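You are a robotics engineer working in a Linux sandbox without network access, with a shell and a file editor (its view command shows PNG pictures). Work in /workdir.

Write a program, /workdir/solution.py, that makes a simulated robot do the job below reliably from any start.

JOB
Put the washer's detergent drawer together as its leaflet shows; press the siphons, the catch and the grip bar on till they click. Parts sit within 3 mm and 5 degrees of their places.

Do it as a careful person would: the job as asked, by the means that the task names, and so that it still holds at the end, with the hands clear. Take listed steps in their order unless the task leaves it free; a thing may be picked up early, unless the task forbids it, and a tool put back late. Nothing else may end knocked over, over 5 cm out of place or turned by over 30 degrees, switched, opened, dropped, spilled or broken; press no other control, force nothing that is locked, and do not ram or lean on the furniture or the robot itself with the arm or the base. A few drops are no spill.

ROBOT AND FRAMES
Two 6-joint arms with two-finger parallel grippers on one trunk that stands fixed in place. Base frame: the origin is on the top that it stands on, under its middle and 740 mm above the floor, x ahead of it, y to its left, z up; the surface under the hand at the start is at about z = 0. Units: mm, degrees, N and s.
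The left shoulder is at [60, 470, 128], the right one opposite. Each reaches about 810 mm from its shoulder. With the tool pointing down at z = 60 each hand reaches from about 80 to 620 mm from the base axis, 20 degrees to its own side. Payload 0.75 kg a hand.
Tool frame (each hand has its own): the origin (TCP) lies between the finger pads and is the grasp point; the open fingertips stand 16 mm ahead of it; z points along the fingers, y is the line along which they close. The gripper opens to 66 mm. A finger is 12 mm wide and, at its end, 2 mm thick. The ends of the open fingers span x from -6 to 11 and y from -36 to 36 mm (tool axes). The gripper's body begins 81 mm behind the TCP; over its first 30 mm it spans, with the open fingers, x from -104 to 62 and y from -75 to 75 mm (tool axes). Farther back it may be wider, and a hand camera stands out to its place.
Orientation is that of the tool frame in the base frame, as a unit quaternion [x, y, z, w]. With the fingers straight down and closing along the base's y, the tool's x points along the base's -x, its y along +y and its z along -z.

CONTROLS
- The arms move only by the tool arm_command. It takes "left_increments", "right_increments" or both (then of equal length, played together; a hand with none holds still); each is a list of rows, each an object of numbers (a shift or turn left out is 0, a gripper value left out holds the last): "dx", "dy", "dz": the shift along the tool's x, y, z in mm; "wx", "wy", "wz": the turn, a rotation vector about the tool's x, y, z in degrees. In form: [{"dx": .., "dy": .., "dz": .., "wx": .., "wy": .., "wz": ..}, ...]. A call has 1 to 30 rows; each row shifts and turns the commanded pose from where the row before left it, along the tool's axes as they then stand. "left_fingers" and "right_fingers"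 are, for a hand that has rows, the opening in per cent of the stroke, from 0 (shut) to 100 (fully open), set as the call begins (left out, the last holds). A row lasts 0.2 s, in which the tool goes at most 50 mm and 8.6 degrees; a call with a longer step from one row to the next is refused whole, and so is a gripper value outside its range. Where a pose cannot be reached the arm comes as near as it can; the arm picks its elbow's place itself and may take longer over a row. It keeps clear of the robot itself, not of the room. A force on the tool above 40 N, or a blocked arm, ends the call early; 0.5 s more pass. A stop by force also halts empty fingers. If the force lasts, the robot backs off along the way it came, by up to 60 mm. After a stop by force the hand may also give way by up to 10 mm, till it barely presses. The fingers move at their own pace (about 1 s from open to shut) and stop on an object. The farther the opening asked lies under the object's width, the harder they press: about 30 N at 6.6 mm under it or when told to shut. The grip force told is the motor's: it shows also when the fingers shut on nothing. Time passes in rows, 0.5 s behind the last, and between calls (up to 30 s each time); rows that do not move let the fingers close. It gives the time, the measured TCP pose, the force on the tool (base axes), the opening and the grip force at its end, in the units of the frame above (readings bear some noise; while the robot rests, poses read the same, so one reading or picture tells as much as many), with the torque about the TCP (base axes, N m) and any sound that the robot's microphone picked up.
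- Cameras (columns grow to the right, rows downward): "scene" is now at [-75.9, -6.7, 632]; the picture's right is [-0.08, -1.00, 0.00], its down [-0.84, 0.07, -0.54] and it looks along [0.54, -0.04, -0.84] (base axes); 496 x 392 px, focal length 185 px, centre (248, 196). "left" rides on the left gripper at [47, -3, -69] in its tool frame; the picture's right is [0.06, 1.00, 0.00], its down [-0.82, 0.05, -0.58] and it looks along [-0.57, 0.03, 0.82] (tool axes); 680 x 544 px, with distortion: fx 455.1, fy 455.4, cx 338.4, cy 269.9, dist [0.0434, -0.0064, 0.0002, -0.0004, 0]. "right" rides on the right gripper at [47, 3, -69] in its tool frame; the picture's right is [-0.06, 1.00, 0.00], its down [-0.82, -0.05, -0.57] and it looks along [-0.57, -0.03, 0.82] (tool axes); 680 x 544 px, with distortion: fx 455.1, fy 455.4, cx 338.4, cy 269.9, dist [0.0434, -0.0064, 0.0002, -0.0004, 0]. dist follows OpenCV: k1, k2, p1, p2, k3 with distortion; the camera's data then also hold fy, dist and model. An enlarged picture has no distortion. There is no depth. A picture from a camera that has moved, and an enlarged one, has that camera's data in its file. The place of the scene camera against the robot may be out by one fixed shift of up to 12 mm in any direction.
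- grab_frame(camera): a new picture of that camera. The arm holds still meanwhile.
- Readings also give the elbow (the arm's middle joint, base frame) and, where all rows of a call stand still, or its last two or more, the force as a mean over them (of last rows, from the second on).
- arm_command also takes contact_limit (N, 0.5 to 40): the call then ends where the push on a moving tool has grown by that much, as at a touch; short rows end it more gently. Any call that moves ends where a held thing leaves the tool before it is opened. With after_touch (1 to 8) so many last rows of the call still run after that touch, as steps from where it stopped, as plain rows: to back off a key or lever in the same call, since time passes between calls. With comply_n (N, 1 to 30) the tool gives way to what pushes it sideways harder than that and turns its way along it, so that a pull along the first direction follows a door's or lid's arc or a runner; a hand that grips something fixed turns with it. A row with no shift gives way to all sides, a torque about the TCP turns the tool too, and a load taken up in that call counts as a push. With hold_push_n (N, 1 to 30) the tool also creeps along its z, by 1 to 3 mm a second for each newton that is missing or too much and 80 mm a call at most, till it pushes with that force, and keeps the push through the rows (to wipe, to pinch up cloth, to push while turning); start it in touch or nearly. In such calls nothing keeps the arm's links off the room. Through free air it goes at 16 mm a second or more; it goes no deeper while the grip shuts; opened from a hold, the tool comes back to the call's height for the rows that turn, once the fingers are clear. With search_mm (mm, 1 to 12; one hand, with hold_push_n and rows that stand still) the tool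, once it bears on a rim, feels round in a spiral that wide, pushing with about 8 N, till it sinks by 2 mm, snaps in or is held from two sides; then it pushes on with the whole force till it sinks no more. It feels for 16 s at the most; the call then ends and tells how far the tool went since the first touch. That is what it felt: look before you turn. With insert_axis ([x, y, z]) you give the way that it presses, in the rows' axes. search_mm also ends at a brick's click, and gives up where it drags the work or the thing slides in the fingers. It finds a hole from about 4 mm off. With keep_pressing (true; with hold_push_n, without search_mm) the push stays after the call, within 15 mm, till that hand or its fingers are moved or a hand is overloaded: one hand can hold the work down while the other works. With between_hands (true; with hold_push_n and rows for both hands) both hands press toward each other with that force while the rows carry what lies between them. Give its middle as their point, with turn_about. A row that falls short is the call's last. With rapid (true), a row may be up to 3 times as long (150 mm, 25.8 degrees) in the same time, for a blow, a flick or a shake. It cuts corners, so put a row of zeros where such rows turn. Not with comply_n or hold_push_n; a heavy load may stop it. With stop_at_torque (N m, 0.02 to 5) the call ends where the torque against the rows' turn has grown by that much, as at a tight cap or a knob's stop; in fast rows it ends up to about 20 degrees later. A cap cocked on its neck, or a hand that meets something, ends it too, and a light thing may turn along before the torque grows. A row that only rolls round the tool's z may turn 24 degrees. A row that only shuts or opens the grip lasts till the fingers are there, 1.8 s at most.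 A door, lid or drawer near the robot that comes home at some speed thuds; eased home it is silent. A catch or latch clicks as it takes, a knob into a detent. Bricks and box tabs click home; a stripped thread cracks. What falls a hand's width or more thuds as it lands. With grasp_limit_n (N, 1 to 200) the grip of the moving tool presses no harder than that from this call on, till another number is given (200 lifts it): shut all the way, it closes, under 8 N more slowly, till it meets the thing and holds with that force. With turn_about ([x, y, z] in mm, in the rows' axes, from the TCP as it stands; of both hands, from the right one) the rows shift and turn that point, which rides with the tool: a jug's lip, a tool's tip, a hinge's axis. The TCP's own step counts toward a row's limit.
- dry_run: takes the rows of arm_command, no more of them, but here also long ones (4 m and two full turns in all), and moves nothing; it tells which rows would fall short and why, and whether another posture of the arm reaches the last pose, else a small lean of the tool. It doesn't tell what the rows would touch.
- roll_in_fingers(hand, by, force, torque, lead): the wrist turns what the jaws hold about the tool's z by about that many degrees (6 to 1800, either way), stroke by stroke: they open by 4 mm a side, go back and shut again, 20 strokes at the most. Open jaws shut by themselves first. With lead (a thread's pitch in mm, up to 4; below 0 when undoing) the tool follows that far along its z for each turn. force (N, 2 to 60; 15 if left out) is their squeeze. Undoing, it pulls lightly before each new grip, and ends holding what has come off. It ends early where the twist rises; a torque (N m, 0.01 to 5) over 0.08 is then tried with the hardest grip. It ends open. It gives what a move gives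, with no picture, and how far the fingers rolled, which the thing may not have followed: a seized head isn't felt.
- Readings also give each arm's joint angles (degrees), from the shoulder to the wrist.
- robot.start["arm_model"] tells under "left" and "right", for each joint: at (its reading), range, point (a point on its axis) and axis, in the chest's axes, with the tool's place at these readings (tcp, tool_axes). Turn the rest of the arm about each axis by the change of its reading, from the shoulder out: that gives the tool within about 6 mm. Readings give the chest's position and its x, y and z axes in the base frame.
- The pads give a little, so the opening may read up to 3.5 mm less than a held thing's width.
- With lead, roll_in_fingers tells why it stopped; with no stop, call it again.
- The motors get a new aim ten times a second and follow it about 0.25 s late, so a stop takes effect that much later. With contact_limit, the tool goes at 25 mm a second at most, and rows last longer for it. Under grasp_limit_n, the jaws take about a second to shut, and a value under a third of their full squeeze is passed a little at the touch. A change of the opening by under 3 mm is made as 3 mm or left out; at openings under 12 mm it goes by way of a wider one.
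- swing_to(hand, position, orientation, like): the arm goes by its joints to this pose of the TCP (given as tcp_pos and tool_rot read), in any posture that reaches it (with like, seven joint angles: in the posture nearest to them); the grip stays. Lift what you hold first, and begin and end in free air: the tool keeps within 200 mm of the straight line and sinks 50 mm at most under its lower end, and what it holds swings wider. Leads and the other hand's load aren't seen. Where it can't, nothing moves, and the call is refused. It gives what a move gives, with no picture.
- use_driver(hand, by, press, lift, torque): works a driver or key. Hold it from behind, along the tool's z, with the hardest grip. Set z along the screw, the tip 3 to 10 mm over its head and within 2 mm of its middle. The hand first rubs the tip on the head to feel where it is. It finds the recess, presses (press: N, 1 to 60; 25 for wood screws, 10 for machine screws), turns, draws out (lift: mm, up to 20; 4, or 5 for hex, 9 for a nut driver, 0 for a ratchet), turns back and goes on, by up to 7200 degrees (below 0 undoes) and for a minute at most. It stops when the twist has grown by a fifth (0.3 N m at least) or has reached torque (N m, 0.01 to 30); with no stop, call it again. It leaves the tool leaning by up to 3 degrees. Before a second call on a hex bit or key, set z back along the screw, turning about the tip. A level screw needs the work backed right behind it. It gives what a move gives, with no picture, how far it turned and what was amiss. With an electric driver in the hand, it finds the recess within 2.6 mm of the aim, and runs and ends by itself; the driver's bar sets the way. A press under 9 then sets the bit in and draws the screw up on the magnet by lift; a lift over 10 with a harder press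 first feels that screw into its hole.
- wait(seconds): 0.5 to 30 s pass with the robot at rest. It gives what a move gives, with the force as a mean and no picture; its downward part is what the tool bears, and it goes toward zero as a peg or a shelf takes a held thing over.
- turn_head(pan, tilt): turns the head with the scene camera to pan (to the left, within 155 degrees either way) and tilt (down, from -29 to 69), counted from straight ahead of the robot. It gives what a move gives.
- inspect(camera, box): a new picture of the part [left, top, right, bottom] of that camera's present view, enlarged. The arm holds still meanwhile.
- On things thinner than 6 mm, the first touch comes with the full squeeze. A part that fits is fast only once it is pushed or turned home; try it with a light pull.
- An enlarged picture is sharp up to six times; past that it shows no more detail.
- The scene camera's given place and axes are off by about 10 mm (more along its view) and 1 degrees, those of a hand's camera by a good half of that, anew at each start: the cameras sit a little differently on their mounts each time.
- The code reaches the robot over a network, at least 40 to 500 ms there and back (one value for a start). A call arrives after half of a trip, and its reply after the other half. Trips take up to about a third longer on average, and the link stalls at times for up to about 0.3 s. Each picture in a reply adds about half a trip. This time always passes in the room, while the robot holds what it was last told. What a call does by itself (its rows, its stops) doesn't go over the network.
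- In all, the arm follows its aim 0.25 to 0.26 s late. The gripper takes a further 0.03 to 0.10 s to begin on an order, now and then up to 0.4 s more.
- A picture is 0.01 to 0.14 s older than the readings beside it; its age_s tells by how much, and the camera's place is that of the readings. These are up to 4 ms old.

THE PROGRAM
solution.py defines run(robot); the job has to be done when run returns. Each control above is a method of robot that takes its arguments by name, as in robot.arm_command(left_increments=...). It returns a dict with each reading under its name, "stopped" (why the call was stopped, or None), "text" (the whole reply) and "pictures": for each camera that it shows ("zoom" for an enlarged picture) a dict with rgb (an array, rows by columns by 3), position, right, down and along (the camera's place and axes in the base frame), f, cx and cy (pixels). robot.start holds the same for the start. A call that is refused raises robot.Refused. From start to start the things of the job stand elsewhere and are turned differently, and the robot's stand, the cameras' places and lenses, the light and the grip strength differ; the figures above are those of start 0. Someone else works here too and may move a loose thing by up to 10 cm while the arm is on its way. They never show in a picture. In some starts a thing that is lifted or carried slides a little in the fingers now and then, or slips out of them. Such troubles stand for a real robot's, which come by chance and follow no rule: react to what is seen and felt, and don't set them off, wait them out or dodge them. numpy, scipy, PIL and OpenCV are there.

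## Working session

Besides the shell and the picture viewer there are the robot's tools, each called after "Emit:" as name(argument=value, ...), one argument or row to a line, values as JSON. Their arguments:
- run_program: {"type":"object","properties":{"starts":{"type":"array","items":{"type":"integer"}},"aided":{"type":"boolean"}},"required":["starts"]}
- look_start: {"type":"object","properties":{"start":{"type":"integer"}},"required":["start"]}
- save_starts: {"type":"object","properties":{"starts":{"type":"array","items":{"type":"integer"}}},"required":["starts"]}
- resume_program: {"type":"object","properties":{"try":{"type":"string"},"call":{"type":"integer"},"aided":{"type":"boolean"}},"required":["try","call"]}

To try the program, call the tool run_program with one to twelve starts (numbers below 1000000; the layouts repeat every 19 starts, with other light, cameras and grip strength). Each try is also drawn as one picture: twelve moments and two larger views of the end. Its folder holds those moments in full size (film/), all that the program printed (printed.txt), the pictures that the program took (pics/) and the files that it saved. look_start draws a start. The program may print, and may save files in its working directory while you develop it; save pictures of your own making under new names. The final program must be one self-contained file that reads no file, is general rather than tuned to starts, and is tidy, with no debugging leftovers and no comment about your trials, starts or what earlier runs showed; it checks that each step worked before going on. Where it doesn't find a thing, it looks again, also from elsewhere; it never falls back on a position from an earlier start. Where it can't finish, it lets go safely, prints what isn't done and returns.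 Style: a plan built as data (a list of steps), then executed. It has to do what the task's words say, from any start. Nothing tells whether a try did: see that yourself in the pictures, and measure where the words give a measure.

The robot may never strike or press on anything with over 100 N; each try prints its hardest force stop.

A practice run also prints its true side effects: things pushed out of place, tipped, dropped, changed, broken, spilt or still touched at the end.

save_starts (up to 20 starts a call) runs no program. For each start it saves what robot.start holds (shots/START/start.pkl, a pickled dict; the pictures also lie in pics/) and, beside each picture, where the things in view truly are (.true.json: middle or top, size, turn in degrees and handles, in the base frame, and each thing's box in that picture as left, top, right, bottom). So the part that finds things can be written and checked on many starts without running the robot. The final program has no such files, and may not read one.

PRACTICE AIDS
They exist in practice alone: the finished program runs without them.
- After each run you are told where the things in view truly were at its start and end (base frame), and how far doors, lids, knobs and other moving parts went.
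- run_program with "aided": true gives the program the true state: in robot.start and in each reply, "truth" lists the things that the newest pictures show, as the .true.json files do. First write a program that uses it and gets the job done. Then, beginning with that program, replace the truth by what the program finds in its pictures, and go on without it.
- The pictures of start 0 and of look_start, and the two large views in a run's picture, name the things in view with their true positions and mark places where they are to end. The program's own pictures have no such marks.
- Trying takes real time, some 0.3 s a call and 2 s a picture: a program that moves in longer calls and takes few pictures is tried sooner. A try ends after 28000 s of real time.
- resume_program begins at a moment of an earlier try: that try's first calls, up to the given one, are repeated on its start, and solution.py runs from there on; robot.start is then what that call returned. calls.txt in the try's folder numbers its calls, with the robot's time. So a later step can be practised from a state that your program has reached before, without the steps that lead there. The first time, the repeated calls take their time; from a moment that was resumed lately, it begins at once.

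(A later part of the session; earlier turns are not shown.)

```bash
cd /workdir; cat dev/g_bench.py
```

```text
# ---------------------------------------------------------------- the bench: what is where, and free ways

# Survey views of the left hand (the right one's are mirrored): target, distance, azimuth, elevation.
BODY_VIEWS = (((-20, 20, 40), 380, -45, 55), ((-20, 20, 40), 330, 0, 60), ((-20, 20, 40), 330, -90, 50),
              ((-20, 60, 40), 300, 30, 70))
AREA_VIEWS = (((50, 330, 10), 400, 55, 60), ((50, 330, 10), 440, 0, 65), ((50, 330, 10), 420, -60, 62),
              ((-170, 100, 10), 400, -70, 70))
SPARE_VIEWS = (((-150, 320, 10), 380, -30, 70), ((150, 400, 10), 380, 10, 60), ((-200, 0, 10), 380, -100, 70),
               ((0, 480, 10), 380, 30, 70), ((110, 100, 10), 330, -20, 60), ((0, 0, 30), 300, -60, 72))


def gaze(target, distance, azimuth, elevation):
    """The pose of a hand's camera that looks at a target with the hand above it."""
    along, right = rot_z(azimuth) @ rot_y(elevation) @ X, rot_z(azimuth) @ Y
    return frame(target - distance * along, np.stack([right, np.cross(along, right), along], 1))


def clearance(points, radii, things, room=40.0):
    """How far these spheres stay from the things, if that is less than `room`."""
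    low, high = (points - radii[:, None]).min(0), (points + radii[:, None]).max(0)
    for thing in things:
        corners = apply(thing.pose, thing.shape.bounds.corners)
        if (corners.min(0) - high).max() < room and (low - corners.max(0)).max() < room:
            local = apply(inv(thing.pose), points)
            near = np.maximum(thing.shape.low - local, local - thing.shape.high).max(1) - radii < room
            if near.any():
                room = min(room, (thing.shape.distance(local[near]) - radii[near]).min())
    return room


def intersect(part, pose, other):
    """Whether a part in this pose would take up much the same space as another."""
    return np.mean(other.shape.bounds.distance(apply(inv(other.pose) @ pose, part.shape.skin(10))) < 0) > 0.25


def insight(view, thing, others):
    """What a picture tells about a thing's pose, as the inverse of a covariance."""
    found = view.samples(thing, others, 12, 300)
    if len(found) < 4:
        return np.zeros((6, 6))
    _, normals, shown = view.normals(thing.pose, found)
    points = apply(thing.pose, found[:, 0])
    gradient = view.gradient(points, normals)[0] * shown[:, None]
    rows = np.c_[gradient, np.radians(np.cross(points - thing.middle, gradient))]
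    return rows.T @ rows


class Bench:
    """The two arms and the things round them. The world frame is the board's."""

    def __init__(self, robot):
        self.robot = robot
        self.arms = left, right = [Arm(robot, hand) for hand in SIDES]
        left.mate, right.mate = right, left
        self.parts = make_parts()
        self.board = Thing("board", board_shape(), pose=np.eye(4))
        self.body = Part("drawer body", body_shape(), "white", frame([0, 0, MAT_TOP]), ups=[UP], turns=(0,))
        self.leaflet = Thing("leaflet", Shape([box((-3, 40), (-235, 260), (0, 315))]), "any",
                             frame([162, 0, 0], rot_y(30)))
        self.table = Thing("table", Shape([box(3000, 3000, (-100, 0))]), pose=np.eye(4))
        self.pole = Thing("camera pole", Shape(rods=[rod(45, (0, 700))]))
        self.chance = np.random.default_rng(0)

    @property
    def things(self):
        return [thing for thing in (self.board, self.body, self.leaflet, *self.parts.values()) if thing.pose is not None]

    def nearest_arm(self, point):
        return min(self.arms, key=lambda arm: norm(apply(arm.stand, shoulder(arm.hand)) - point))

    # ---- free ways

    def spheres(self, arm, joints):
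        points, radii = arm.cloud(joints, arm.gap)
        if arm.load:
            skin = apply(arm.tool(joints) @ arm.grip, arm.load.shape.skin(10))
            return np.r_[skin, points], np.r_[[2] * len(skin), radii]
        return points, radii

    def room(self, arm, joints):
        """How far the arm and its load would stay from all things."""
        others = [thing for thing in self.things if thing is not arm.load] + [self.table, self.pole]
        return clearance(*self.spheres(arm, joints), others)

    def apart(self, arm, joints, mate_joints=None):
        """How far the arm and its load would stay from the other arm."""
        clouds = self.spheres(arm, joints), self.spheres(arm.mate, arm.mate.joints if mate_joints is None else mate_joints)
        (own, own_radii), (other, other_radii) = ([np.r_[part[:-20:8], part[-20:]] for part in cloud] for cloud in clouds)
        return (cdist(own, other) - own_radii[:, None] - other_radii).min() - 20

    def route(self, arm, goal):
        """Waypoints to these joint angles that keep clear of things and of the other arm, or None."""
        def margin(joints):
            return min(self.room(arm, joints), self.apart(arm, joints))

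        def clear(start, end):
            poses = arm.tool(start), arm.tool(end)
            length = norm(poses[0][:3, 3] - poses[1][:3, 3]) + 2.5 * norm(end - start)
            for share in sorted(np.linspace(0, 1, 2 + int(length / 25)), key=lambda share: abs(share - 0.5)):
                joints = start + share * (end - start)
                need = min(28, *(room - 1 + 0.6 * norm(joints - place) for place, room in ends))
                if margin(joints) < need:
                    return False
            return True

        start, lift = arm.joints, np.array([0, -1, 0, 0, 0, 0])
        ends = [(place, margin(place)) for place in (start, goal)]
        if ends[1][1] < 2:
            return None
        ways = [[]] + [way for height in (8, 16, 28) for way in (
            [goal + height * lift], [start + height * lift], [start + height * lift, goal + height * lift])]
        ways += [[start + 12 * lift, arm.home, goal + 12 * lift]]
        ways += [[start + 8 * lift, (start + goal) / 2 + 15 * lift + self.chance.normal(0, 18, 6), goal + 8 * lift]
                 for _ in range(25)]
        for way in ways:
            way = [np.clip(joints, JOINT_LOW, JOINT_HIGH) for joints in way]
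            if all(clear(*leg) for leg in zip([start] + way, way + [goal])):
                return way + [goal]
        return None

    def move(self, arm, goal):
        way = self.route(arm, goal)
        if way is None and not arm.mate.load and norm(arm.mate.joints - arm.mate.home) > 10:
            self.move(arm.mate, arm.mate.home)
            way = self.route(arm, goal)
        if way is None:
            raise Setback(f"no free way for the {arm.hand} arm")
        for joints in way:
            arm.travel(joints)

    # ---- looking

    def view(self, arm, joints, picture=None):
        """The view of that arm's camera; without a picture it only tells what would be in sight."""
        camera = arm.tool(joints) @ arm.mount
        screens = [Screen(apply(inv(arm.mount), piece), 3) for piece in hand_pieces(arm.gap)[:4]]
        screens += [Screen(apply(inv(camera), piece), 2.5) for piece in arm.mate.hulls()]
        return View(picture or arm.lens, camera, screens, arm.balance)

    def photograph(self, arm, points=None):
        """A picture of all that the camera sees, or enlarged on these points, and the joints it was taken at."""
        size = np.array(arm.lens["rgb"].shape[1::-1])
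        low, high = np.zeros(2), size
        if points is not None:
            pixels = View(arm.lens, arm.tool() @ arm.mount, [], arm.balance).project(points)[0]
            half = size / 2 * np.clip((np.ptp(pixels, axis=0) / size).max() + 0.08, 0.3, 1)
            middle = np.clip((pixels.min(0) + pixels.max(0)) / 2, half, size - half)
            low, high = middle - half, middle + half
        picture = self.robot.inspect(camera=arm.hand, box=[int(side) for side in (*low, *high)])["pictures"]["zoom"]
        return picture, arm.joints_at(camera_pose(picture) @ inv(arm.told_mount))

    def fix(self, arm, picture, joints):
        """Places a picture by the board and the drawer body in it, and lets the arm learn from that."""
        view, landmarks = self.view(arm, joints, picture), [self.board, self.body]
        expected, covariance = view.pose, 2 * arm.camera_doubt(joints)
        best, tries = (0.0, expected), [0] if len(arm.fixes) > 2 else [0, -14, 14, -28, 28]
        for distance in tries:
            view.pose = shifted(expected, expected[:3, 2] * distance)
            score = place_camera(view, landmarks, self.things, covariance).score(view)
            best = max(best, (score, view.pose), key=lambda entry: entry[0])
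            if score > 0.82:
                break
        score, view.pose = best
        if score > (0.55 if len(arm.fixes) > 2 else 0.72):
            result = fit([(view, thing) for thing in landmarks], {view: (view.pose, doubt(20, 5))}, self.things, (4, 3))
            arm.learn(joints, view.pose, result.covariance[view])
        view.pose = best[1] if score > 0.55 else expected
        note("fix", view, landmarks, score=score, off=twist_between(expected, best[1]))
        return view

    def look(self, arm):
        return self.fix(arm, *self.photograph(arm))

    def take_post(self, arm, target, distance, azimuth, elevation):
        """Takes the camera to one of the survey's views; tells whether it could."""
        side = -SIDES[arm.hand]
        for closer in (0, 30, 60):
            camera = gaze(np.multiply(target, [1, side, 1]), distance - closer, side * azimuth, elevation)
            joints = arm.solve(camera @ inv(arm.mount))
            if joints is not None and self.room(arm, joints) >= 30:
                self.move(arm, joints)
                return True
        return False

    def viewpoint(self, arm, part, earlier, distances, elevations, mate_ends=()):
        """The joint angles from which the arm's camera adds most to the earlier views of a part."""
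        things, best = self.things, (np.inf, None)
        known = np.linalg.inv(doubt(1, 1)) + sum(insight(view, part, things) for view in earlier)
        weights = np.r_[1, 1, 1, [np.radians(part.shape.radius) ** 2] * 3]
        for distance, azimuth, elevation in itertools.product(distances, range(0, 360, 20), elevations):
            joints = arm.solve(gaze(part.middle, distance, azimuth, elevation) @ inv(arm.mount))
            if joints is None or self.room(arm, joints) < 25:
                continue
            if any(self.apart(arm, joints, place) < 15 for place in mate_ends):
                continue
            view = self.view(arm, joints)
            view.screens = view.screens if mate_ends else view.screens[:4]
            cost = np.diag(np.linalg.inv(known + insight(view, part, things))) @ weights
            cost *= 1 + norm(joints - arm.joints) / 600
            best = min(best, (cost, joints), key=lambda entry: entry[0])
        return best[1]

    # ---- finding things

    def get_bearings(self):
        """Takes the arms aside and finds roughly where the board is with the scene camera."""
        for arm in self.arms:
            arm.travel(np.where(np.arange(6) == 0, arm.joints, arm.home))
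            arm.travel(arm.home)
        picture = self.robot.grab_frame(camera="scene")["pictures"]["scene"]
        view, told, landmarks, found = View(picture, None, [], np.ones(3)), camera_pose(picture), [self.board, self.body], []
        for place in itertools.product((300, 370, 440), (-80, 0, 80)):
            view.pose = shifted(told, -np.r_[place, 0])
            score = place_camera(view, landmarks, landmarks, doubt(35, 1.5)).score(view)
            found.append((score, view.project(self.body.middle)[0]))
        view.pose = told
        stand = frame(self.body.middle - view.ground(max(found, key=lambda entry: entry[0])[1], self.body.middle[2]))
        for arm in self.arms:
            arm.stand = stand
        self.pole.pose = stand

    def calibrate(self, arm):
        """Measures the camera's mount, its colour cast and the arm's errors on views of the drawer body."""
        shots = [self.photograph(arm) for post in BODY_VIEWS if self.take_post(arm, *post)]
        mount, score = find_mount([picture for picture, _ in shots], arm.told_mount, arm.gap)
        arm.mount = mount if score > 0.6 else arm.told_mount
        for picture, joints in shots:
            self.whiten(arm, self.view(arm, joints, picture))
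            self.whiten(arm, self.fix(arm, picture, joints))
        if len(arm.fixes) < 3:
            raise Setback(f"the {arm.hand} camera doesn't find the drawer body")

    def whiten(self, arm, view):
        """Sets the camera's white balance by the drawer body."""
        shown = view.silhouette(self.body.shape, self.body.pose) & (1 - view.robot_mask())
        pixels = view.smooth[shown > 0] / view.balance
        pixels = pixels[pixels[:, 2] > np.median(pixels[:, 2])]
        arm.balance = 175 / np.percentile(pixels, 40, axis=0)

    def scan(self, view, parts):
        """Looks for loose parts in a picture, and keeps for each the best find so far."""
        for part in parts:
            score, pose = search([view], part, self.things)
            rivals = [other for other in self.parts.values() if other is not part and other.pose is not None
                      and pose is not None and intersect(part, pose, other)]
            if score > max(part.score, 0.58, *(other.score for other in rivals)):
                part.pose, part.score, part.sightings = pose, score, [view]
                for other in rivals:
                    other.lose()
        note("scan", view, [p for p in parts if p.pose is not None])
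        view.forget()

    def survey(self):
        self.get_bearings()
        for name, (x, y) in RACKS.items():
            self.parts[name].pose, self.parts[name].score = frame([x, y, BOARD_TOP], rot_z(90 if y else 0)), 0.7
        loose = [part for part in self.parts.values() if part.name not in RACKS]
        for arm in self.arms:
            self.calibrate(arm)
            for post in AREA_VIEWS:
                if self.take_post(arm, *post):
                    self.scan(self.look(arm), loose)
            self.move(arm, arm.home)

    def hunt(self, part, near):
        """Goes through the survey's views and further ones, those next to a spot first, till the part is found."""
        posts = [(arm, post) for arm in self.arms for post in AREA_VIEWS + SPARE_VIEWS]
        posts.sort(key=lambda entry: norm(np.multiply(entry[1][0], [1, -SIDES[entry[0].hand], 1]) - near))
        for arm, post in posts:
            if part.score < 0.68 and self.take_post(arm, *post):
                self.scan(self.look(arm), [part])
        if part.pose is None:
            raise Setback(f"the {part.name} is nowhere to be seen")

    def locate(self, part):
        """Looks at a loose part from close by till two views agree on its pose."""
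        views, near = [], np.zeros(3)
        for _ in range(7):
            if part.pose is None:
                self.hunt(part, near)
            near, arm = part.middle, self.nearest_arm(part.middle)
            distance = max(190, 2.4 * part.shape.radius)
            joints = self.viewpoint(arm, part, views, (distance, distance + 70), (42, 56, 70))
            if joints is None:
                break
            self.move(arm, joints)
            views.append(self.look(arm))
            score, pose = search(views, part, self.things, True)
            if score < 0.62 and len(views) > 1:
                views = views[-1:]
                score, pose = search(views, part, self.things, True)
            if pose is not None:
                moved, part.pose = twist_between(part.pose, pose, part.middle), pose
                note("locate", views[-1], [part], score=score, moved=moved, at=part.middle, tilt=angle_between(pose[:3, 2], UP))
            if score < 0.58:
                views = []
                part.lose()
                continue
            part.pose, part.score, part.sightings = pose, score, views
            if len(views) > 1 and score > 0.66 or len(views) > 2:
                return
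        raise Setback(f"the {part.name} can't be made out")
```

```bash
cd /workdir; cat dev/i_hands.py dev/j_plan.py dev/devtail.txt; echo ------; cat /tmp/x1.txt; echo -----; cat /tmp/x2.txt; echo ----; cat /tmp/x3.txt; echo ----; cat /tmp/plan.py; cat dev/off.py dev/mont.py dev/jl.py
```

```text
# ---------------------------------------------------------------- taking, watching and leaving parts

FINGERTIPS = np.array([TIP + 8 * X, TIP - 8 * X])


def take(bench, part, way):
    """Checks the part's pose once more from just above it, grips it and lifts it."""
    arm, part.pose = way.arm, way.pose
    bench.move(arm, arm.solve(backed(way.tool, STANDOFF), 0))
    view = bench.look(arm)
    result = refine(part.sightings + [view], part, bench.things, doubt(2.5, 2), 4)
    note("pregrasp", view, [part], score=result.score(view), n=result.counts.get((view, part)), moved=twist_between(way.pose, part.pose, part.middle))
    if result.counts.get((view, part), 0) > 15 and result.score(view) < 0.4:
        part.pose = way.pose
        raise Setback(f"the {part.name} isn't where it was")
    way.pose = part.pose
    arm.set_gap(way.opening)
    for back, across, down in ((22, 1.5, 4), (0, 1.2, 1.5)):
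        arm.glide(backed(way.tool, back))
        arm.settle(backed(way.tool, back), FINGERTIPS, across, down)
    miss = twist_between(np.eye(4), inv(way.tool) @ arm.tool())
    arm.set_gap(0, 8)
    note("gripped", gap=arm.gap, width=way.width, miss=miss, after=twist_between(np.eye(4), inv(way.tool) @ arm.tool()))
    arm.load, arm.grip = part, inv(way.grasp @ nudged(np.eye(4), miss * [1, 0, 1, 0, 1, 0]))
    part.sightings = []
    arm.glide(shifted(arm.tool(), LIFT * UP), 7)
    note("lifted", gap=arm.gap)


def grip_doubt(arm, shift, turn):
    """The covariance of a held part's pose, from the doubts along and about the tool's axes."""
    tool = arm.tool()
    lever = np.radians(np.cross(tool[:3, :3].T, arm.load.middle - tool[:3, 3])).T
    rates = np.block([[tool[:3, :3], lever], [np.zeros((3, 3)), tool[:3, :3]]])
    return rates @ doubt(shift, turn) @ rates.T


def sight(bench, arm, points):
    """An enlarged picture of these points, placed by the drawer body alone."""
    picture, joints = bench.photograph(arm, points)
    view = bench.view(arm, joints, picture)
    expected = view.pose
    score = place_camera(view, [bench.body], bench.things, 2 * arm.camera_doubt(joints) + doubt((1.5, 1.5, 0), 0)).score(view)
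    note("sight", score=score, off=twist_between(expected, view.pose, points.mean(0)))
    return view


def track(bench, arm, views, shift, turn):
    """Measures the pose of what the arm holds, which may be off by so much along and about the tool's axes."""
    part, tool, view = arm.load, arm.tool(), views[-1]
    expected, covariance = part.pose, grip_doubt(arm, shift, turn)
    steps = int(turn[1] * np.radians(part.shape.radius) / 0.6)
    motions = [nudged(np.eye(4), np.r_[0, 0, 0, angle * tool[:3, 1]], apply(tool, [TIP[0], 0, 8]))
               for angle in np.linspace(-2.5, 2.5, 2 * steps + 1) * turn[1] * (steps > 0)]
    reach = 2.5 * max(shift) * view.f / norm(part.middle - view.middle) + 4
    starts = [pan(view, part.middle, pixels) @ motion @ expected
              for motion, pixels in sweep(view, [part], bench.things, motions, reach)]
    results = []
    for part.pose in [expected] + starts:
        result = fit([(view, part) for view in views], {part: (expected, covariance)}, bench.things, (10, 8, 6, 4, 3, 2.5))
        results.append((result.score(part), part.pose))
    score, part.pose = max(results, key=lambda entry: entry[0])
    note("track", view, [part, bench.body], score=score, moved=twist_between(expected, part.pose, part.middle))
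    arm.grip = inv(tool) @ part.pose
    return score


def measure(bench, arm, host, seat):
    """Has the other hand's camera measure the held part against its host, from two sides."""
    part, watcher, views = arm.load, arm.mate, []
    ends = [arm.joints, arm.solve(host.pose @ seat @ inv(arm.grip), 0)]
    distance = max(200, 2.2 * part.shape.radius)
    for _ in range(2):
        joints = bench.viewpoint(watcher, part, views, (distance, distance + 60), (22, 34, 48),
                                 [place for place in ends if place is not None])
        if joints is None:
            raise Setback(f"no view of the {part.name} in the hand")
        before = part.pose
        bench.move(watcher, joints)
        part.pose = arm.tool() @ arm.grip
        for view in views:
            view.pose = part.pose @ inv(before) @ view.pose
        views.append(sight(bench, watcher, watched(part, host.pose @ seat)))
        score = track(bench, arm, views, (2.5, 2, 2.5), (1.5, 5, 1.5))
    return score


def watched(part, seat):
    """The points to keep in the picture while a part goes to its seat."""
    corners = part.shape.bounds.corners
    return np.r_[apply(part.pose, corners), apply(seat, corners), seat[:3, 3] + block((-45, 45), (-45, 45), (45,))]


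# ---------------------------------------------------------------- the plan

@dataclass(frozen=True)
class Step:
    """A part, what it goes on, its seat there, and how far above that seat it first meets something."""
    part: str
    host: str
    seat: tuple
    entry: float


PLAN = [
    Step("long divider", "drawer body", (5, 0, 4), 48),
    Step("liquid flap", "drawer body", (-29.7, 45, 4), 48),
    Step("short divider", "drawer body", (-29.7, -45, 4), 48),
    Step("softener cup", "drawer body", (34.8, 68, 4), 48),
    Step("bleach cup", "drawer body", (34.8, -12, 4), 48),
    Step("softener siphon", "softener cup", (0, 0, 6), 32),
    Step("bleach siphon", "bleach cup", (0, 0, 6), 32),
    Step("release catch", "drawer body", (35, -85, 36), 12),
    Step("front panel", "drawer body", (0, 144.5, 0), 50),
    Step("grip bar", "front panel", (0, 0, 66), 8),
]


# ======== DEV ========
import pickle, time, sys, os, io, traceback
np.set_printoptions(precision=2, suppress=True, linewidth=200)
cv2.setNumThreads(1)
DEV = {'calls': 0, 'log': [], 'n': 0, 'f': None, 't': 0.0}
def say(*a):
    if DEV['f'] is None: DEV['f'] = open('dev.txt', 'w')
    print('[%d %.0fs]' % (DEV['calls'], DEV['t']), *a, file=DEV['f'], flush=True)
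def fmt(v):
    if isinstance(v, (float, np.floating)): return '%.2f' % v
    if isinstance(v, np.ndarray): return '[' + ' '.join('%.1f' % x if abs(x) > 5 else '%.2f' % x for x in v.ravel()) + ']'
    if isinstance(v, (list, tuple)): return '(' + ' '.join(fmt(x) for x in v) + ')'
    return str(v)
def note(tag, view=None, things=(), **k):
    if view is not None:
        DEV['n'] += 1; tag = 'v%03d_%s' % (DEV['n'], tag)
        im = view.rgb.copy()
        for t in things:
            s = view.samples(t, DEV['bench'].things, 4, 2500)
            for u in view.project(apply(t.pose, s[:, 0]))[0]:
                cv2.circle(im, tuple((u * 16).round().astype(int)), 9, (255, 0, 0) if t.colour not in ('orange', 'brown') else (0, 255, 255), -1, cv2.LINE_AA, 4)
        cv2.imwrite(tag + '.jpg', im[::-1, ::-1, ::-1], [cv2.IMWRITE_JPEG_QUALITY, 88])
    say(tag, ' '.join('%s=%s' % (a, fmt(b)) for a, b in k.items()))
class Spy:
    def __init__(s, robot): s.r = robot; s.start = robot.start; s.Refused = robot.Refused
    def __getattr__(s, name):
        f = getattr(s.r, name)
        def g(**k):
            r = f(**k); DEV['calls'] += 1; DEV['t'] = r.get('time_s', DEV['t'])
            b = DEV.get('bench')
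            DEV['log'].append((DEV['calls'], name, k, {a: v for a, v in r.items() if a != 'pictures'}, b and [(a.aim, a.lag) for a in b.arms]))
            if r.get('stopped'): say('STOPPED', r['stopped'])
            for l in r.get('text', '').split('\n'):
                if any(w in l.lower() for w in ('sound', 'click', 'thud', 'heard')): say('SOUND', l)
            return r
        return g
class Pick(pickle.Pickler):
    def persistent_id(s, o):
        if isinstance(o, Spy): return 'robot'
        if isinstance(o, type) and globals().get(o.__name__) is o and o.__name__ in OWN: return 'class ' + o.__name__
    def reducer_override(s, o):
        if isinstance(o, View): o.forget()
        if type(o).__name__ in OWN and not isinstance(o, type): return blank, (type(o).__name__,), o.__dict__
        return NotImplemented
OWN = [n for n, v in list(globals().items()) if isinstance(v, type) and v.__module__ == __name__ and n not in ('Spy', 'Pick')]
def blank(name): return object.__new__(globals()[name])
Pick.persistent_id = lambda s, o: 'robot' if isinstance(o, Spy) else 'blank' if o is blank else None
class Unpick(pickle.Unpickler):
    def persistent_load(s, p): return blank if p == 'blank' else DEV['robot']
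def checkpoint(bench, tag):
    say('CHECKPOINT', tag, 'call', DEV['calls'], 'cpu %.0f' % time.process_time())
    with open('ck_%s.pkl' % tag, 'wb') as f: Pick(f).dump((bench, DEV['calls'], DEV['n']))
    pickle.dump(DEV['log'], open('log.pkl', 'wb'))
def restore(path):
    bench, DEV['calls'], DEV['n'] = Unpick(open(path, 'rb')).load()
    fresh = make_parts()
    for n, p in bench.parts.items():
        for a in ('grasps', 'ups', 'turns', 'shape'): setattr(p, a, getattr(fresh[n], a))
    DEV['bench'] = bench
    return bench
_init = Bench.__init__
def _spy_init(s, robot): _init(s, robot); DEV['bench'] = s
Bench.__init__ = _spy_init
def run(robot):
    DEV['robot'] = robot = Spy(robot)
    try: dev_run(robot)
    except Exception: say(traceback.format_exc()); print(traceback.format_exc()[-700:])
    pickle.dump(DEV['log'], open('log.pkl', 'wb'))
------
def dev_run(robot):
    b = Bench(robot); b.survey()
    for a in b.arms: say(a.hand, 'err', a.errors, 'mount', twist_between(a.told_mount, a.mount), 'bal', a.balance, 'lag', a.lag)
    for p in b.parts.values(): say(p.name, None if p.pose is None else (p.middle.round(), round(angle_between(p.pose[:3,2], UP))), round(p.score, 2))
    checkpoint(b, 'survey')
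    step = PLAN[0]; part = b.parts[step.part]; host = b.body; seat = frame(step.seat)
    b.locate(part)
    way, leave, final = Planner(b, part).plan(host.pose @ seat, step.entry + 35)
    take(b, part, way); arm = way.arm
    b.move(arm, arm.solve(shifted(leave.pose, (step.entry + 35) * UP) @ inv(arm.grip), 0))
    arm.glide(shifted(leave.pose, (step.entry + 12) * UP) @ inv(arm.grip))
    measure(b, arm, host, seat)
    say('rel', twist_between(host.pose @ seat, part.pose))
    checkpoint(b, 'hover')
-----
def dev_run(robot):
    b = restore('/workdir/runs/017_start1/ck_hover.pkl')
    step = PLAN[0]; part = b.parts[step.part]; host = b.body; seat = host.pose @ frame(step.seat)
    arm = [a for a in b.arms if a.load][0]
    ends = np.array([[0, -126, 0], [0, 126, 0.]])
    def rel(): return (apply(inv(seat) @ part.pose, ends) - ends).ravel()
    def see():
        v = sight(b, arm.mate, watched(part, seat)); track(b, arm, [v], (1, .4, 1), (.3, 1.5, .3))
    for dx, dy in ((0, 0), (0, 0), (1.2, 0), (0, 1.2), (-1.2, 0), (0, -1.2)):
        goal = lambda h: shifted(seat, [dx, dy, h]) @ inv(arm.grip)
        arm.glide(goal(52), 5); arm.settle(goal(52), apply(arm.grip, ends), 0.6, 1.5, 5)
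        say('TRY', dx, dy, 'model', rel()); see(); say('  seen', rel())
        for h in (44, 38):
            arm.follow(arm.line(goal(h), 2), trust=0); say('  to', h, 'model', rel(), 'F', DEV['log'][-1][3][arm.hand + '_wrist_force'])
        see(); say('  seen', rel())
        arm.follow(arm.line(shifted(arm.tool(), UP * (55 - rel()[[2, 5]].min())), 4), trust=0)
----
def dev_run(robot):
    b = Bench(robot); rng = np.random.default_rng(int(abs(robot.start['left_tcp_pos'][1] * 10)))
    for a in b.arms:
        a.resume(); say(DEV['log'][-1][3]['text'][:300])
        a.travel(np.where(np.arange(6) == 0, a.joints, a.home)); a.travel(a.home)
    a = b.arms[1]; pts = np.array([[0, 0, 50.], [60, 0, 50], [-60, 0, 50]])
    for trial in range(7):
        goal = frame([rng.uniform(350, 420), rng.uniform(-90, 30), 130], rot_z(rng.uniform(0, 90)) @ rot_y(-rng.uniform(25, 45)) @ rot_y(180))
        if a.solve(shifted(goal, [0, 0, 35]), 25) is None: goal = shifted(goal, [-30, -50, 0])
        a.travel(a.solve(shifted(goal, [-60, -120, 60]), 0)); a.travel(a.solve(shifted(goal, [0, 0, 35]), 0)); a.glide(goal)
        for rep in range(2):
            o = []
            for k in range(5):
                m = (apply(goal, pts) - apply(a.tool(), pts)); o.append('%.1f/%.1f' % (np.linalg.norm(m[:, :2], axis=1).max(), m[0, 2]))
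                n = DEV['calls']; a.settle(goal, pts, 0.5, 1.5, 1)
                if n == DEV['calls']: break
            say(trial, 'J3 %.0f' % a.joints[2], ' '.join(o), 'lag', a.lag)
            goal = shifted(goal, [*rng.normal(0, 1.2, 2), -4])
----
import os; os.environ['OPENBLAS_NUM_THREADS']='1'
exec(open('/workdir/dev/off.py').read()); cv2.setNumThreads(1)
class R: pass
SE={'long divider':(None,(5,0,4),48),'liquid flap':(None,(-29.7,45,4),48),'short divider':(None,(-29.7,-45,4),48),'softener cup':(None,(34.8,68,4),48),'bleach cup':(None,(34.8,-12,4),48),
'softener siphon':('softener cup',(0,0,6),54),'bleach siphon':('bleach cup',(0,0,6),54),'release catch':(None,(35,-85,36),16),'front panel':(None,(0,144.5,0),52),'grip bar':('front panel',(0,0,66),8)}
def posed(p,t,W):
    c=np.array(t['centre'])-W; yaw,tilt=t['yaw'],t['tilt']; n=p.name
    return c,yaw,tilt
for s in eval(sys.argv[1]):
    r=R(); r.start=pickle.load(open(f'/workdir/shots/{s}/start.pkl','rb')); b=Bench(r); T=truth(s); c=T['detergent drawer board']['centre']; W=np.array([c[0]+10,c[1]-10,0])
    for a in b.arms: a.stand=frame(-W); a.joints=a.home
    b.pole.pose=frame(-W); rng=np.random.default_rng(s+int(sys.argv[2]))
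    for n,p in b.parts.items():
        if n in RACKS: x,y=RACKS[n]; p.pose=frame([x,y,9],rot_z(90 if y else 0)); continue
        if n not in T: T[n]=truth(0)[n]
        t=T[n]; c=np.array(t['centre'])-W
        if 'siphon' in n: up,yaw=leaning(110 if t['tilt']>100 else 80),rng.uniform(0,360)
        elif 'catch' in n: up,yaw=(-UP if t['tilt']>150 else X),rng.uniform(0,360)
        elif 'panel' in n and t['tilt']>50: up,yaw=p.ups[1 if t['tilt']<95 else 2],rng.uniform(0,360)
        else: up,yaw=UP,t['yaw']+90
        p.pose=resting(p.shape,up,yaw,c)
    out=[]
    for n,(h,seat,entry) in SE.items():
        p=b.parts[n]; S=(b.parts[h] if h else b.body).pose@frame(seat); t0=time.time(); o=''
        for k in range(4):
            try: take,leave,final=Planner(b,p).plan(S,entry+35)
            except Setback as e: o+=' FAIL'; break
            o+=' %s%d/%d(%.0f,%.0f)'%(take.arm.hand[0],angle_between(take.tool[:3,2],-UP),angle_between(leave.tool[:3,2],-UP),take.tightness,leave.tightness); p.pose=leave.pose
            if final: break
        p.pose=S; out.append(n[:2]+n.split()[-1][:2]+o+(' %.0fs'%(time.time()-t0) if time.time()-t0>2 else ''))
    print(s,' | '.join(out),flush=True)
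# offline helpers
import json,glob,sys,pickle,time,os
from PIL import Image
for f in sorted(glob.glob('/workdir/dev/[a-z]_*.py')): exec(compile(open(f).read(),f,'exec'))
np.set_printoptions(precision=2,suppress=True,linewidth=200)
def loadpic(path):
    c=json.load(open(path[:-4]+'.json')); c={k:np.array(v) if isinstance(v,list) else v for k,v in c.items()}
    c['rgb']=np.array(Image.open(path).convert('RGB')); return c
def startmount(s,h):
    d=pickle.load(open(f'/workdir/shots/{s}/start.pkl','rb')); return inv(tool_pose(d,h))@camera_pose(d['pictures'][h])
def own_screens(M,gap=66,m=4): return [Screen(apply(inv(M),p),m) for p in hand_pieces(gap)[:4]]
def draw(view,things,sc=1,others=None):
    im=cv2.resize(view.rgb,None,fx=sc,fy=sc,interpolation=cv2.INTER_CUBIC)
    for t in things:
        s=view.samples(t,things if others is None else others,4,3000)
        for u in (view.project(apply(t.pose,s[:,0]))[0]+.5)*sc-.5: cv2.circle(im,tuple((u*16).round().astype(int)),11,(255,0,0) if t.colour not in('orange','brown') else (0,255,255),-1,cv2.LINE_AA,4)
    return im
def sheet(ims,cols,out='/tmp/m.png',sc=1,flip=True,labels=None):
    ims=[cv2.resize(i[::-1,::-1] if flip else i,None,fx=sc,fy=sc,interpolation=cv2.INTER_AREA) for i in ims]
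    h=max(i.shape[0] for i in ims); w=max(i.shape[1] for i in ims)
    M=np.zeros((h*((len(ims)+cols-1)//cols),w*cols,3),np.uint8)
    for k,i in enumerate(ims):
        if labels: cv2.putText(i,str(labels[k]),(3,14),0,.45,(255,255,0),1)
        M[k//cols*h:k//cols*h+i.shape[0],k%cols*w:k%cols*w+i.shape[1]]=i
    Image.fromarray(M).save(out)
def truth(s):
    d={}
    for c in ['scene','left','right']:
        for t in json.load(open(f'/workdir/shots/{s}/pics/000_{c}.true.json'))['things']: d[t['name']]=t
    return d
import sys,glob
from PIL import Image, ImageDraw
# usage: mont.py out cols rot scale files...
out=sys.argv[1]; cols=int(sys.argv[2]); rot=int(sys.argv[3]); sc=float(sys.argv[4]); fs=sys.argv[5:]
ims=[Image.open(f).convert('RGB').rotate(rot) for f in fs]
ims=[i.resize((int(i.width*sc),int(i.height*sc)),Image.LANCZOS) for i in ims]
w=max(i.width for i in ims); h=max(i.height for i in ims)
M=Image.new('RGB',(w*cols,h*((len(ims)+cols-1)//cols)))
for k,i in enumerate(ims):
    ImageDraw.Draw(i).text((3,3),fs[k].split('/')[-1],fill=(255,255,0))
    M.paste(i,((k%cols)*w,(k//cols)*h))
M.save(out)
exec(open('/workdir/dev/off.py').read())
L=pickle.load(open(f'/workdir/runs/{sys.argv[1]}/log.pkl','rb')); hand=sys.argv[2]; k=list(SIDES).index(hand)
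lo,hi=int(sys.argv[3]),int(sys.argv[4])
prev=None
f=lambda v,p=2:' '.join(f'%{p+4}.{p}f'%x for x in v)
for i,(n,name,args,r,st) in enumerate(L):
    if name!='arm_command' or hand+'_increments' not in args: continue
    nxt=[e for e in L[i+1:] if e[4]]
    if not nxt: break
    aim,lag=nxt[0][4][k]; q=inverse(hand,tool_pose(r,hand))[0]
    if lo<=n<=hi: print(n,'%2d'%len(args[hand+'_increments']),'q',f(q,1),'| dq',f(q-prev if prev is not None else q*0),'| aim-q',f(aim-q),'| lag',f(st[k][1]),'| F',f(r[hand+'_wrist_force'],0))
    prev=q
```

View /workdir/start0/pics/000_scene.png

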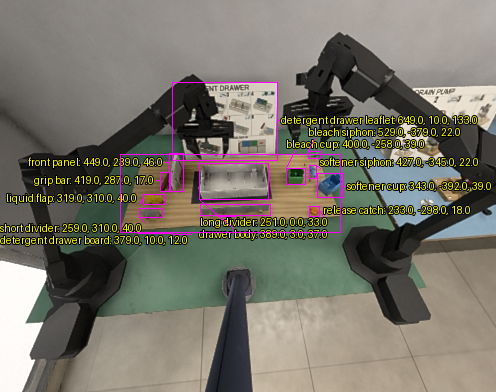

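```bash
cd /workdir; ls runs | tail -30; cat runs/017_start0/dev.txt | tail -30; ls runs/017_start0; for d in runs/018* runs/019*; do echo $d; head -40 $d/dev.txt; done | cut -c1-220 | head -120
```

```text
009_start12
009_start15
009_start18
009_start2
009_start3
009_start4
009_start5
009_start7
009_start9
010_start0
010_start1
010_start2
010_start3
011_start0
011_start2
012_start0
013_start0
014_start0
014_start1
014_start2
015_start0
016_start0
016_start1
017_start0
017_start1
017_start3
018_start1
019_start0
019_start1
019_start2
[36 106s] v022_scan 
[38 113s] v023_fix score=0.84 off=[1.53 -0.15 0.86 -0.04 0.32 0.02]
[38 113s] v024_scan 
[39 120s] left err [ 0.3   0.49 -0.04 -0.8  -1.7  -1.94 -7.21 12.24  2.23 -0.15 -0.15  0.21  0.85 -0.09  0.06  0.14  0.4   0.07] mount [ 1.07  3.14  0.84  0.23 -0.79 -0.47] bal [1.   1.03 1.08] lag [ 0.59  0.3  -0.23 -0.37  0.05  0.51]
[39 120s] right err [ 0.24  0.12  0.28 -2.38  2.   -4.12  0.92 13.06 -0.12 -0.19 -0.07  0.48  0.45  0.33  0.06 -0.08  0.45 -0.17] mount [ 4.31  0.09 -1.85 -0.27 -0.3   0.33] bal [1.15 1.18 1.22] lag [ 0.34 -0.2   0.09 -0.15 -0.12  0.26]
[39 120s] long divider (array([-138.,    0.,   33.]), 0) 0.7
[39 120s] liquid flap (array([-70., 310.,  40.]), 0) 0.7
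[39 120s] short divider (array([-130.,  310.,   40.]), 0) 0.7
[39 120s] softener cup (array([ -46., -392.,   39.]), 0) 0.84
[39 120s] softener siphon (array([  39., -345.,   20.]), 81) 0.75
[39 120s] bleach cup (array([  12., -258.,   38.]), 0) 0.81
[39 120s] bleach siphon (array([ 141., -378.,   20.]), 80) 0.77
[39 120s] release catch (array([-157., -298.,   18.]), 90) 0.83
[39 120s] front panel (array([ 61., 238.,  45.]), 1) 0.81
[39 120s] grip bar (array([ 30., 288.,  16.]), 2) 0.82
[39 120s] CHECKPOINT survey call 39 cpu 28
[41 125s] v025_fix score=0.66 off=[-0.07 -0.15 0.77 0.13 0.07 -0.02]
[41 125s] v026_locate score=0.75 moved=[-0.60 -0.31 0.83 0.15 -0.07 0.00] at=[-138.2 -0.31 33.8] tilt=0.17
[43 132s] v027_fix score=0.87 off=[-0.03 -0.22 -0.72 0.01 0.16 0.01]
[43 132s] v028_locate score=0.74 moved=[0.14 -0.33 -1.02 -0.08 -0.11 -0.11] at=[-138.0 -0.64 32.8] tilt=0.19
[46 148s] v029_fix score=0.88 off=[0.12 0.30 0.54 -0.07 0.04 0.05]
[46 148s] v030_pregrasp score=0.85 n=191 moved=[0.42 0.49 0.44 -0.03 -0.68 0.24]
[53 162s] gripped gap=1.90 width=3 miss=[0.57 0.13 1.10 -0.07 0.14 0.02] after=[-0.29 0.13 0.38 0.01 -0.09 -0.08]
[54 165s] lifted gap=1.90
[59 177s] sight score=0.78 off=[-0.02 -0.00 -0.66 -0.00 0.05 -0.02]
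[59 177s] v031_track score=0.76 moved=[0.02 -1.47 -7.5 0.12 -0.07 -0.23]
[63 186s] sight score=0.75 off=[-0.21 -0.24 0.00 0.12 -0.18 0.03]
[63 186s] v032_track score=0.79 moved=[-0.22 0.21 0.29 -0.04 0.03 -0.03]
[63 186s] rel [-0.56 -1.03 51.71 -0.    0.31 -0.13]
[63 186s] CHECKPOINT hover call 63 cpu 38
calls.txt
ck_hover.pkl
ck_survey.pkl
dev.txt
film
film.png
log.pkl
pics
printed.txt
solution.py
v001_fix.jpg
v002_fix.jpg
v003_fix.jpg
v004_fix.jpg
v005_fix.jpg
v006_scan.jpg
v007_fix.jpg
v008_scan.jpg
v009_fix.jpg
v010_scan.jpg
v011_fix.jpg
v012_scan.jpg
v013_fix.jpg
v014_fix.jpg
v015_fix.jpg
v016_fix.jpg
v017_fix.jpg
v018_scan.jpg
v019_fix.jpg
v020_scan.jpg
v021_fix.jpg
v022_scan.jpg
v023_fix.jpg
v024_scan.jpg
v025_fix.jpg
v026_locate.jpg
v027_fix.jpg
v028_locate.jpg
v029_fix.jpg
v030_pregrasp.jpg
v031_track.jpg
v032_track.jpg
runs/018_start1
[66 175s] TRY 0 0 model [-0.18 -1.28 51.99  0.12 -1.28 51.45]
[67 175s] sight score=0.77 off=[-1.11 0.97 -0.87 -0.14 -0.02 0.19]
[67 175s] v033_track score=0.89 moved=[-0.13 0.19 -0.11 -0.10 0.04 -0.00]
[67 175s]   seen [-0.33 -1.13 52.1  -0.02 -1.13 51.12]
[68 177s]   to 44 model [ 0.45 -1.55 48.18  0.58 -1.55 46.49] F [5.6, -7.2, 4.6]
[69 180s]   to 38 model [ 0.22 -1.27 39.79  0.01 -1.27 38.45] F [6.4, -9.7, 5.0]
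[70 180s] sight score=0.75 off=[-1.04 0.94 -0.79 -0.14 -0.02 0.19]
[70 180s] v034_track score=0.87 moved=[0.22 0.29 0.61 -3.19 0.02 0.03]
[70 180s]   seen [ 0.49 -2.12 47.47  0.15 -2.58 32.12]
[77 192s] TRY 0 0 model [-0.36 -0.74 50.48 -0.63 -0.74 49.8 ]
[78 192s] sight score=0.76 off=[-1.01 1.11 -0.74 -0.12 -0.04 0.20]
[78 192s] v035_track score=0.90 moved=[-0.07 -0.36 -0.67 -0.87 -0.10 -0.03]
[78 192s]   seen [-0.46 -1.43 51.73 -0.59 -1.47 47.22]
[79 194s]   to 44 model [ 0.64 -0.67 53.7   1.39 -0.7  50.25] F [-11.1, 14.1, -4.2]
[80 197s]   to 38 model [ 0.62 -1.87 44.2   0.73 -1.89 40.76] F [5.6, -6.9, 4.6]
[81 197s] sight score=0.75 off=[-1.00 1.11 -0.74 -0.13 -0.03 0.21]
[81 197s] v036_track score=0.86 moved=[0.05 -0.12 -0.05 -1.69 0.04 0.05]
[81 197s]   seen [ 0.77 -2.59 47.87  0.64 -2.83 37.01]
[88 209s] TRY 1.2 0 model [ 1.7  -1.09 51.09  1.21 -1.09 50.32]
[89 209s] sight score=0.74 off=[-0.96 0.87 -0.84 -0.14 -0.04 0.20]
[89 209s] v037_track score=0.84 moved=[-0.08 -0.37 -0.15 -0.51 -0.02 -0.16]
[89 209s]   seen [ 1.28 -1.67 52.06  1.5  -1.69 49.05]
[90 212s]   to 44 model [ 0.37  2.28 30.47  0.76  2.27 32.54] F [-4.6, 5.5, -3.4]
[91 214s]   to 38 model [ 1.32  1.43 33.05  1.21  1.43 34.4 ] F [-8.4, 10.4, -5.4]
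[92 214s] sight score=0.72 off=[-0.90 0.89 -0.86 -0.15 -0.02 0.23]
[92 214s] v038_track score=0.72 moved=[0.06 0.71 -1.49 -7.3 1.30 -0.25]
[92 214s]   seen [ 0.48  0.2  47.69  1.13 -1.65 17.22]
[92 214s] Traceback (most recent call last):
  File "solution.py", line 1764, in run
    try: dev_run(robot)
         ~~~~~~~^^^^^^^
  File "solution.py", line 1782, in dev_run
    arm.follow(arm.line(shifted(arm.tool(), UP * (55 - rel()[[2, 5]].min())), 4), trust=0)
               ~~~~~~~~^^^^^^^^^^^^^^^^^^^^^^^^^^^^^^^^^^^^^^^^^^^^^^^^^^^^^^^^^
  File "solution.py", line 942, in line
    raise Setback(f"the way is out of the {self.hand} arm's reach")
<run_path>.Setback: the way is out of the left arm's reach

runs/019_start0
[1 1s] time_s: 1.0
left_tcp_pos: [348.4, 66.0, 228.3]
left_tool_rot: [0.0, 1.0, 0.008, -0.005]
left_wrist_force: [0.8, -0.5, 2.8]
left_moment: [0.05, -0.02, -0.01]
left_finger_gap: 66.0
left_grip_force: 0.0
left_joint angles: [54.5, 32.1, 0.0, 42.9, 0.0, 106.0, 54.4]
left_elbow: [182.1, 298.9, 349.9]
right
[4 9s] time_s: 8.7
left_tcp_pos: [259.3, 418.3, 259.8]
left_tool_rot: [0.002, 1.0, 0.002, 0.0]
left_wrist_force: [3.3, -1.5, -0.1]
left_moment: [-0.1, -0.03, 0.02]
left_finger_gap: 66.0
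left_grip_force: 0.0
left_joint angles: [14.7, -28.6, 0.0, 111.0, -0.2, 97.7, 14.5]
left_elbow: [-27.9, 493.1, 420.0]
rig
[14 29s] 0 J3 92 1.7/5.1 0.3/6.2 1.2/5.8 0.3/4.9 1.1/4.5 lag [ 0.02 -1.37 -0.49 -0.02 -0.09  0.02]
[18 35s] 0 J3 92 2.8/-0.5 0.9/-1.5 1.8/-1.7 1.1/-1.0 0.4/-1.0 lag [-0.01 -1.36 -0.22 -0.09 -0.09 -0.12]
[26 49s] 1 J3 77 1.3/-1.4 1.0/0.7 0.9/0.7 0.6/0.4 2.2/-0.7 lag [-0.   -1.15 -0.4  -0.22  0.11 -0.01]
[30 54s] 1 J3 77 2.6/-4.0 0.9/0.9 1.1/1.0 1.0/0.8 0.4/0.4 lag [-0.03 -1.15 -0.53 -0.25  0.01  0.24]
[38 69s] 2 J3 92 0.7/-1.0 0.5/-0.5 0.6/-0.6 0.7/-0.7 1.0/-1.0 lag [-0.12 -0.97 -0.26  0.13 -0.21 -0.15]
[42 75s] 2 J3 93 2.2/-4.6 1.1/1.0 1.1/1.1 0.7/0.8 0.2/0.2 lag [-0.1  -0.96 -0.41  0.06 -0.28 -0.25]
[50 89s] 3 J3 61 1.4/-0.1 1.1/-0.0 1.0/0.1 0.9/0.3 0.9/0.4 lag [-0.01 -1.18 -0.54 -0.3   0.32  0.02]
[55 96s] 3 J3 61 1.8/-3.7 0.9/-0.3 2.1/0.7 0.6/0.1 0.5/0.0 lag [-0.18 -1.2  -0.54  0.05 -0.18 -0.39]
[63 110s] 4 J3 73 1.1/-0.5 1.0/-0.0 1.2/-0.2 0.9/-0.2 0.8/0.1 lag [-0.09 -1.14 -0.61 -0.12  0.17 -0.11]
[66 115s] 4 J3 74 1.6/-4.0 0.7/-1.4 0.7/-0.9 0.3/-0.8 lag [-0.08 -1.11 -0.52 -0.02  0.13 -0.08]
[74 130s] 5 J3 98 1.6/-0.3 0.6/-0.4 0.6/-0.3 0.6/-0.4 0.6/-0.4 lag [-0.24 -0.94 -0.37  0.63  0.17 -0.56]
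[79 137s] 5 J3 99 3.1/-4.3 0.8/-0.4 1.0/0.1 0.7/-0.0 0.6/-0.1 lag [-0.11 -0.91 -0.37  0.43 -0.26 -0.45]
[82 146s] 6 J3 89 0.4/0.7 lag [-0.08 -1.02 -0.37  0.14 -0.16 -0.3 ]
[86 152s] 6 J3 90 0.9/-3.3 1.2/-2.6 0.8/-1.5 0.6/-1.0 0.4/-0.6 lag [-0.13 -0.96 -0.05 -0.08 -0.43  0.04]
runs/019_start1
[1 2s] time_s: 1.5
left_tcp_pos: [289.3, 9.1, 227.0]
left_tool_rot: [0.002, 1.0, 0.009, -0.006]
left_wrist_force: [1.8, -4.4, 5.3]
left_moment: [0.22, 0.03, 0.02]
left_finger_gap: 65.9
left_grip_force: 0.0
left_joint angles: [63.5, 40.3, 0.0, 28.5, 0.2, 112.5, 63.3]
left_elbow: [167.0, 256.1, 317.9]
right_
[4 10s] time_s: 9.8
left_tcp_pos: [261.0, 419.3, 260.9]
left_tool_rot: [0.001, 1.0, -0.001, -0.001]
left_wrist_force: [5.8, -2.0, 2.3]
left_moment: [-0.09, -0.18, 0.03]
left_finger_gap: 65.9
left_grip_force: 0.0
left_joint angles: [14.0, -28.3, 0.0, 110.6, 0.2, 97.7, 13.9]
left_elbow: [-27.0, 492.1, 420.0]

[14 30s] 0 J3 82 1.4/6.2 1.1/7.0 1.2/7.0 0.8/4.2 2.3/4.6 lag [-0.   -1.56 -0.26  0.01 -0.26 -0.07]
[18 36s] 0 J3 83 1.1/-2.5 2.1/0.1 0.7/-0.5 0.6/-0.5 0.3/-0.4 lag [-0.13 -1.49 -0.42  0.26  0.04 -0.38]
[22 46s] 1 J3 98 2.0/-2.1 0.4/-0.2 lag [-0.04 -1.19 -0.35  0.32  0.   -0.14]
[25 50s] 1 J3 98 1.0/-4.2 1.3/-1.0 0.6/-0.4 0.4/-0.3 lag [-0.09 -1.18 -0.3   0.29  0.16 -0.12]
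[33 64s] 2 J3 89 1.0/-0.7 0.7/-0.2 0.8/-0.3 0.7/-0.4 0.6/-0.5 lag [ 0.09 -1.08 -0.19 -0.01 -0.26  0.23]
[38 71s] 2 J3 90 1.5/-4.6 1.6/0.5 0.8/0.8 0.7/0.8 2.7/1.6 lag [-0.14 -1.13 -0.37  0.27  0.08 -0.31]
[44 84s] 3 J3 72 1.6/-1.3 1.5/-0.1 1.2/0.2 0.4/0.2 lag [-0.15 -1.33 -0.19 -0.01 -0.12 -0.18]
[45 85s] 3 J3 73 0.7/-3.8 0.2/-0.5 lag [-0.12 -1.36 -0.09 -0.14 -0.21 -0.06]
[53 100s] 4 J3 87 1.1/0.9 0.4/1.2 0.5/1.0 0.8/1.0 0.9/0.8 lag [-0.12 -1.08 -0.53  0.24  0.05  0.05]
[57 106s] 4 J3 87 0.8/-4.6 1.6/-3.5 2.6/-3.2 0.5/-1.0 0.4/-0.9 lag [ 0.08 -1.02 -0.18  0.05 -0.14  0.19]
[61 116s] 5 J3 89 1.8/-0.4 0.3/-0.5 lag [ 0.09 -1.01 -0.3  -0.12 -0.12  0.18]
[66 123s] 5 J3 90 1.4/-4.5 1.4/-2.5 1.1/0.2 0.8/0.6 0.6/0.5 lag [ 0.2  -0.95 -0.42 -0.12  0.11  0.12]
[74 138s] 6 J3 89 2.5/-0.1 1.2/0.3 1.1/0.1 0.9/0.1 1.3/-0.8 lag [ 0.01 -1.08 -0.16 -0.29  0.07  0.17]
[79 145s] 6 J3 90 0.4/-4.5 0.9/-2.7 2.4/-0.8 1.8/-0.4 0.9/0.8 lag [-0.13 -1.07 -0.07 -0.4   0.23  0.05]
runs/019_start2
[1 1s] time_s: 0.9
left_tcp_pos: [334.5, 117.9, 230.3]
left_tool_rot: [0.0, 1.0, 0.006, -0.004]
left_wrist_force: [-0.9, 1.6, 0.7]
left_moment: [-0.06, -0.06, -0.03]
left_finger_gap: 66.0
left_grip_force: 0.0
left_joint angles: [52.1, 18.5, 0.0, 64.6, 0.0, 97.8, 52.0]
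left_elbow: [153.0, 349.9, 393.9]
righ
```

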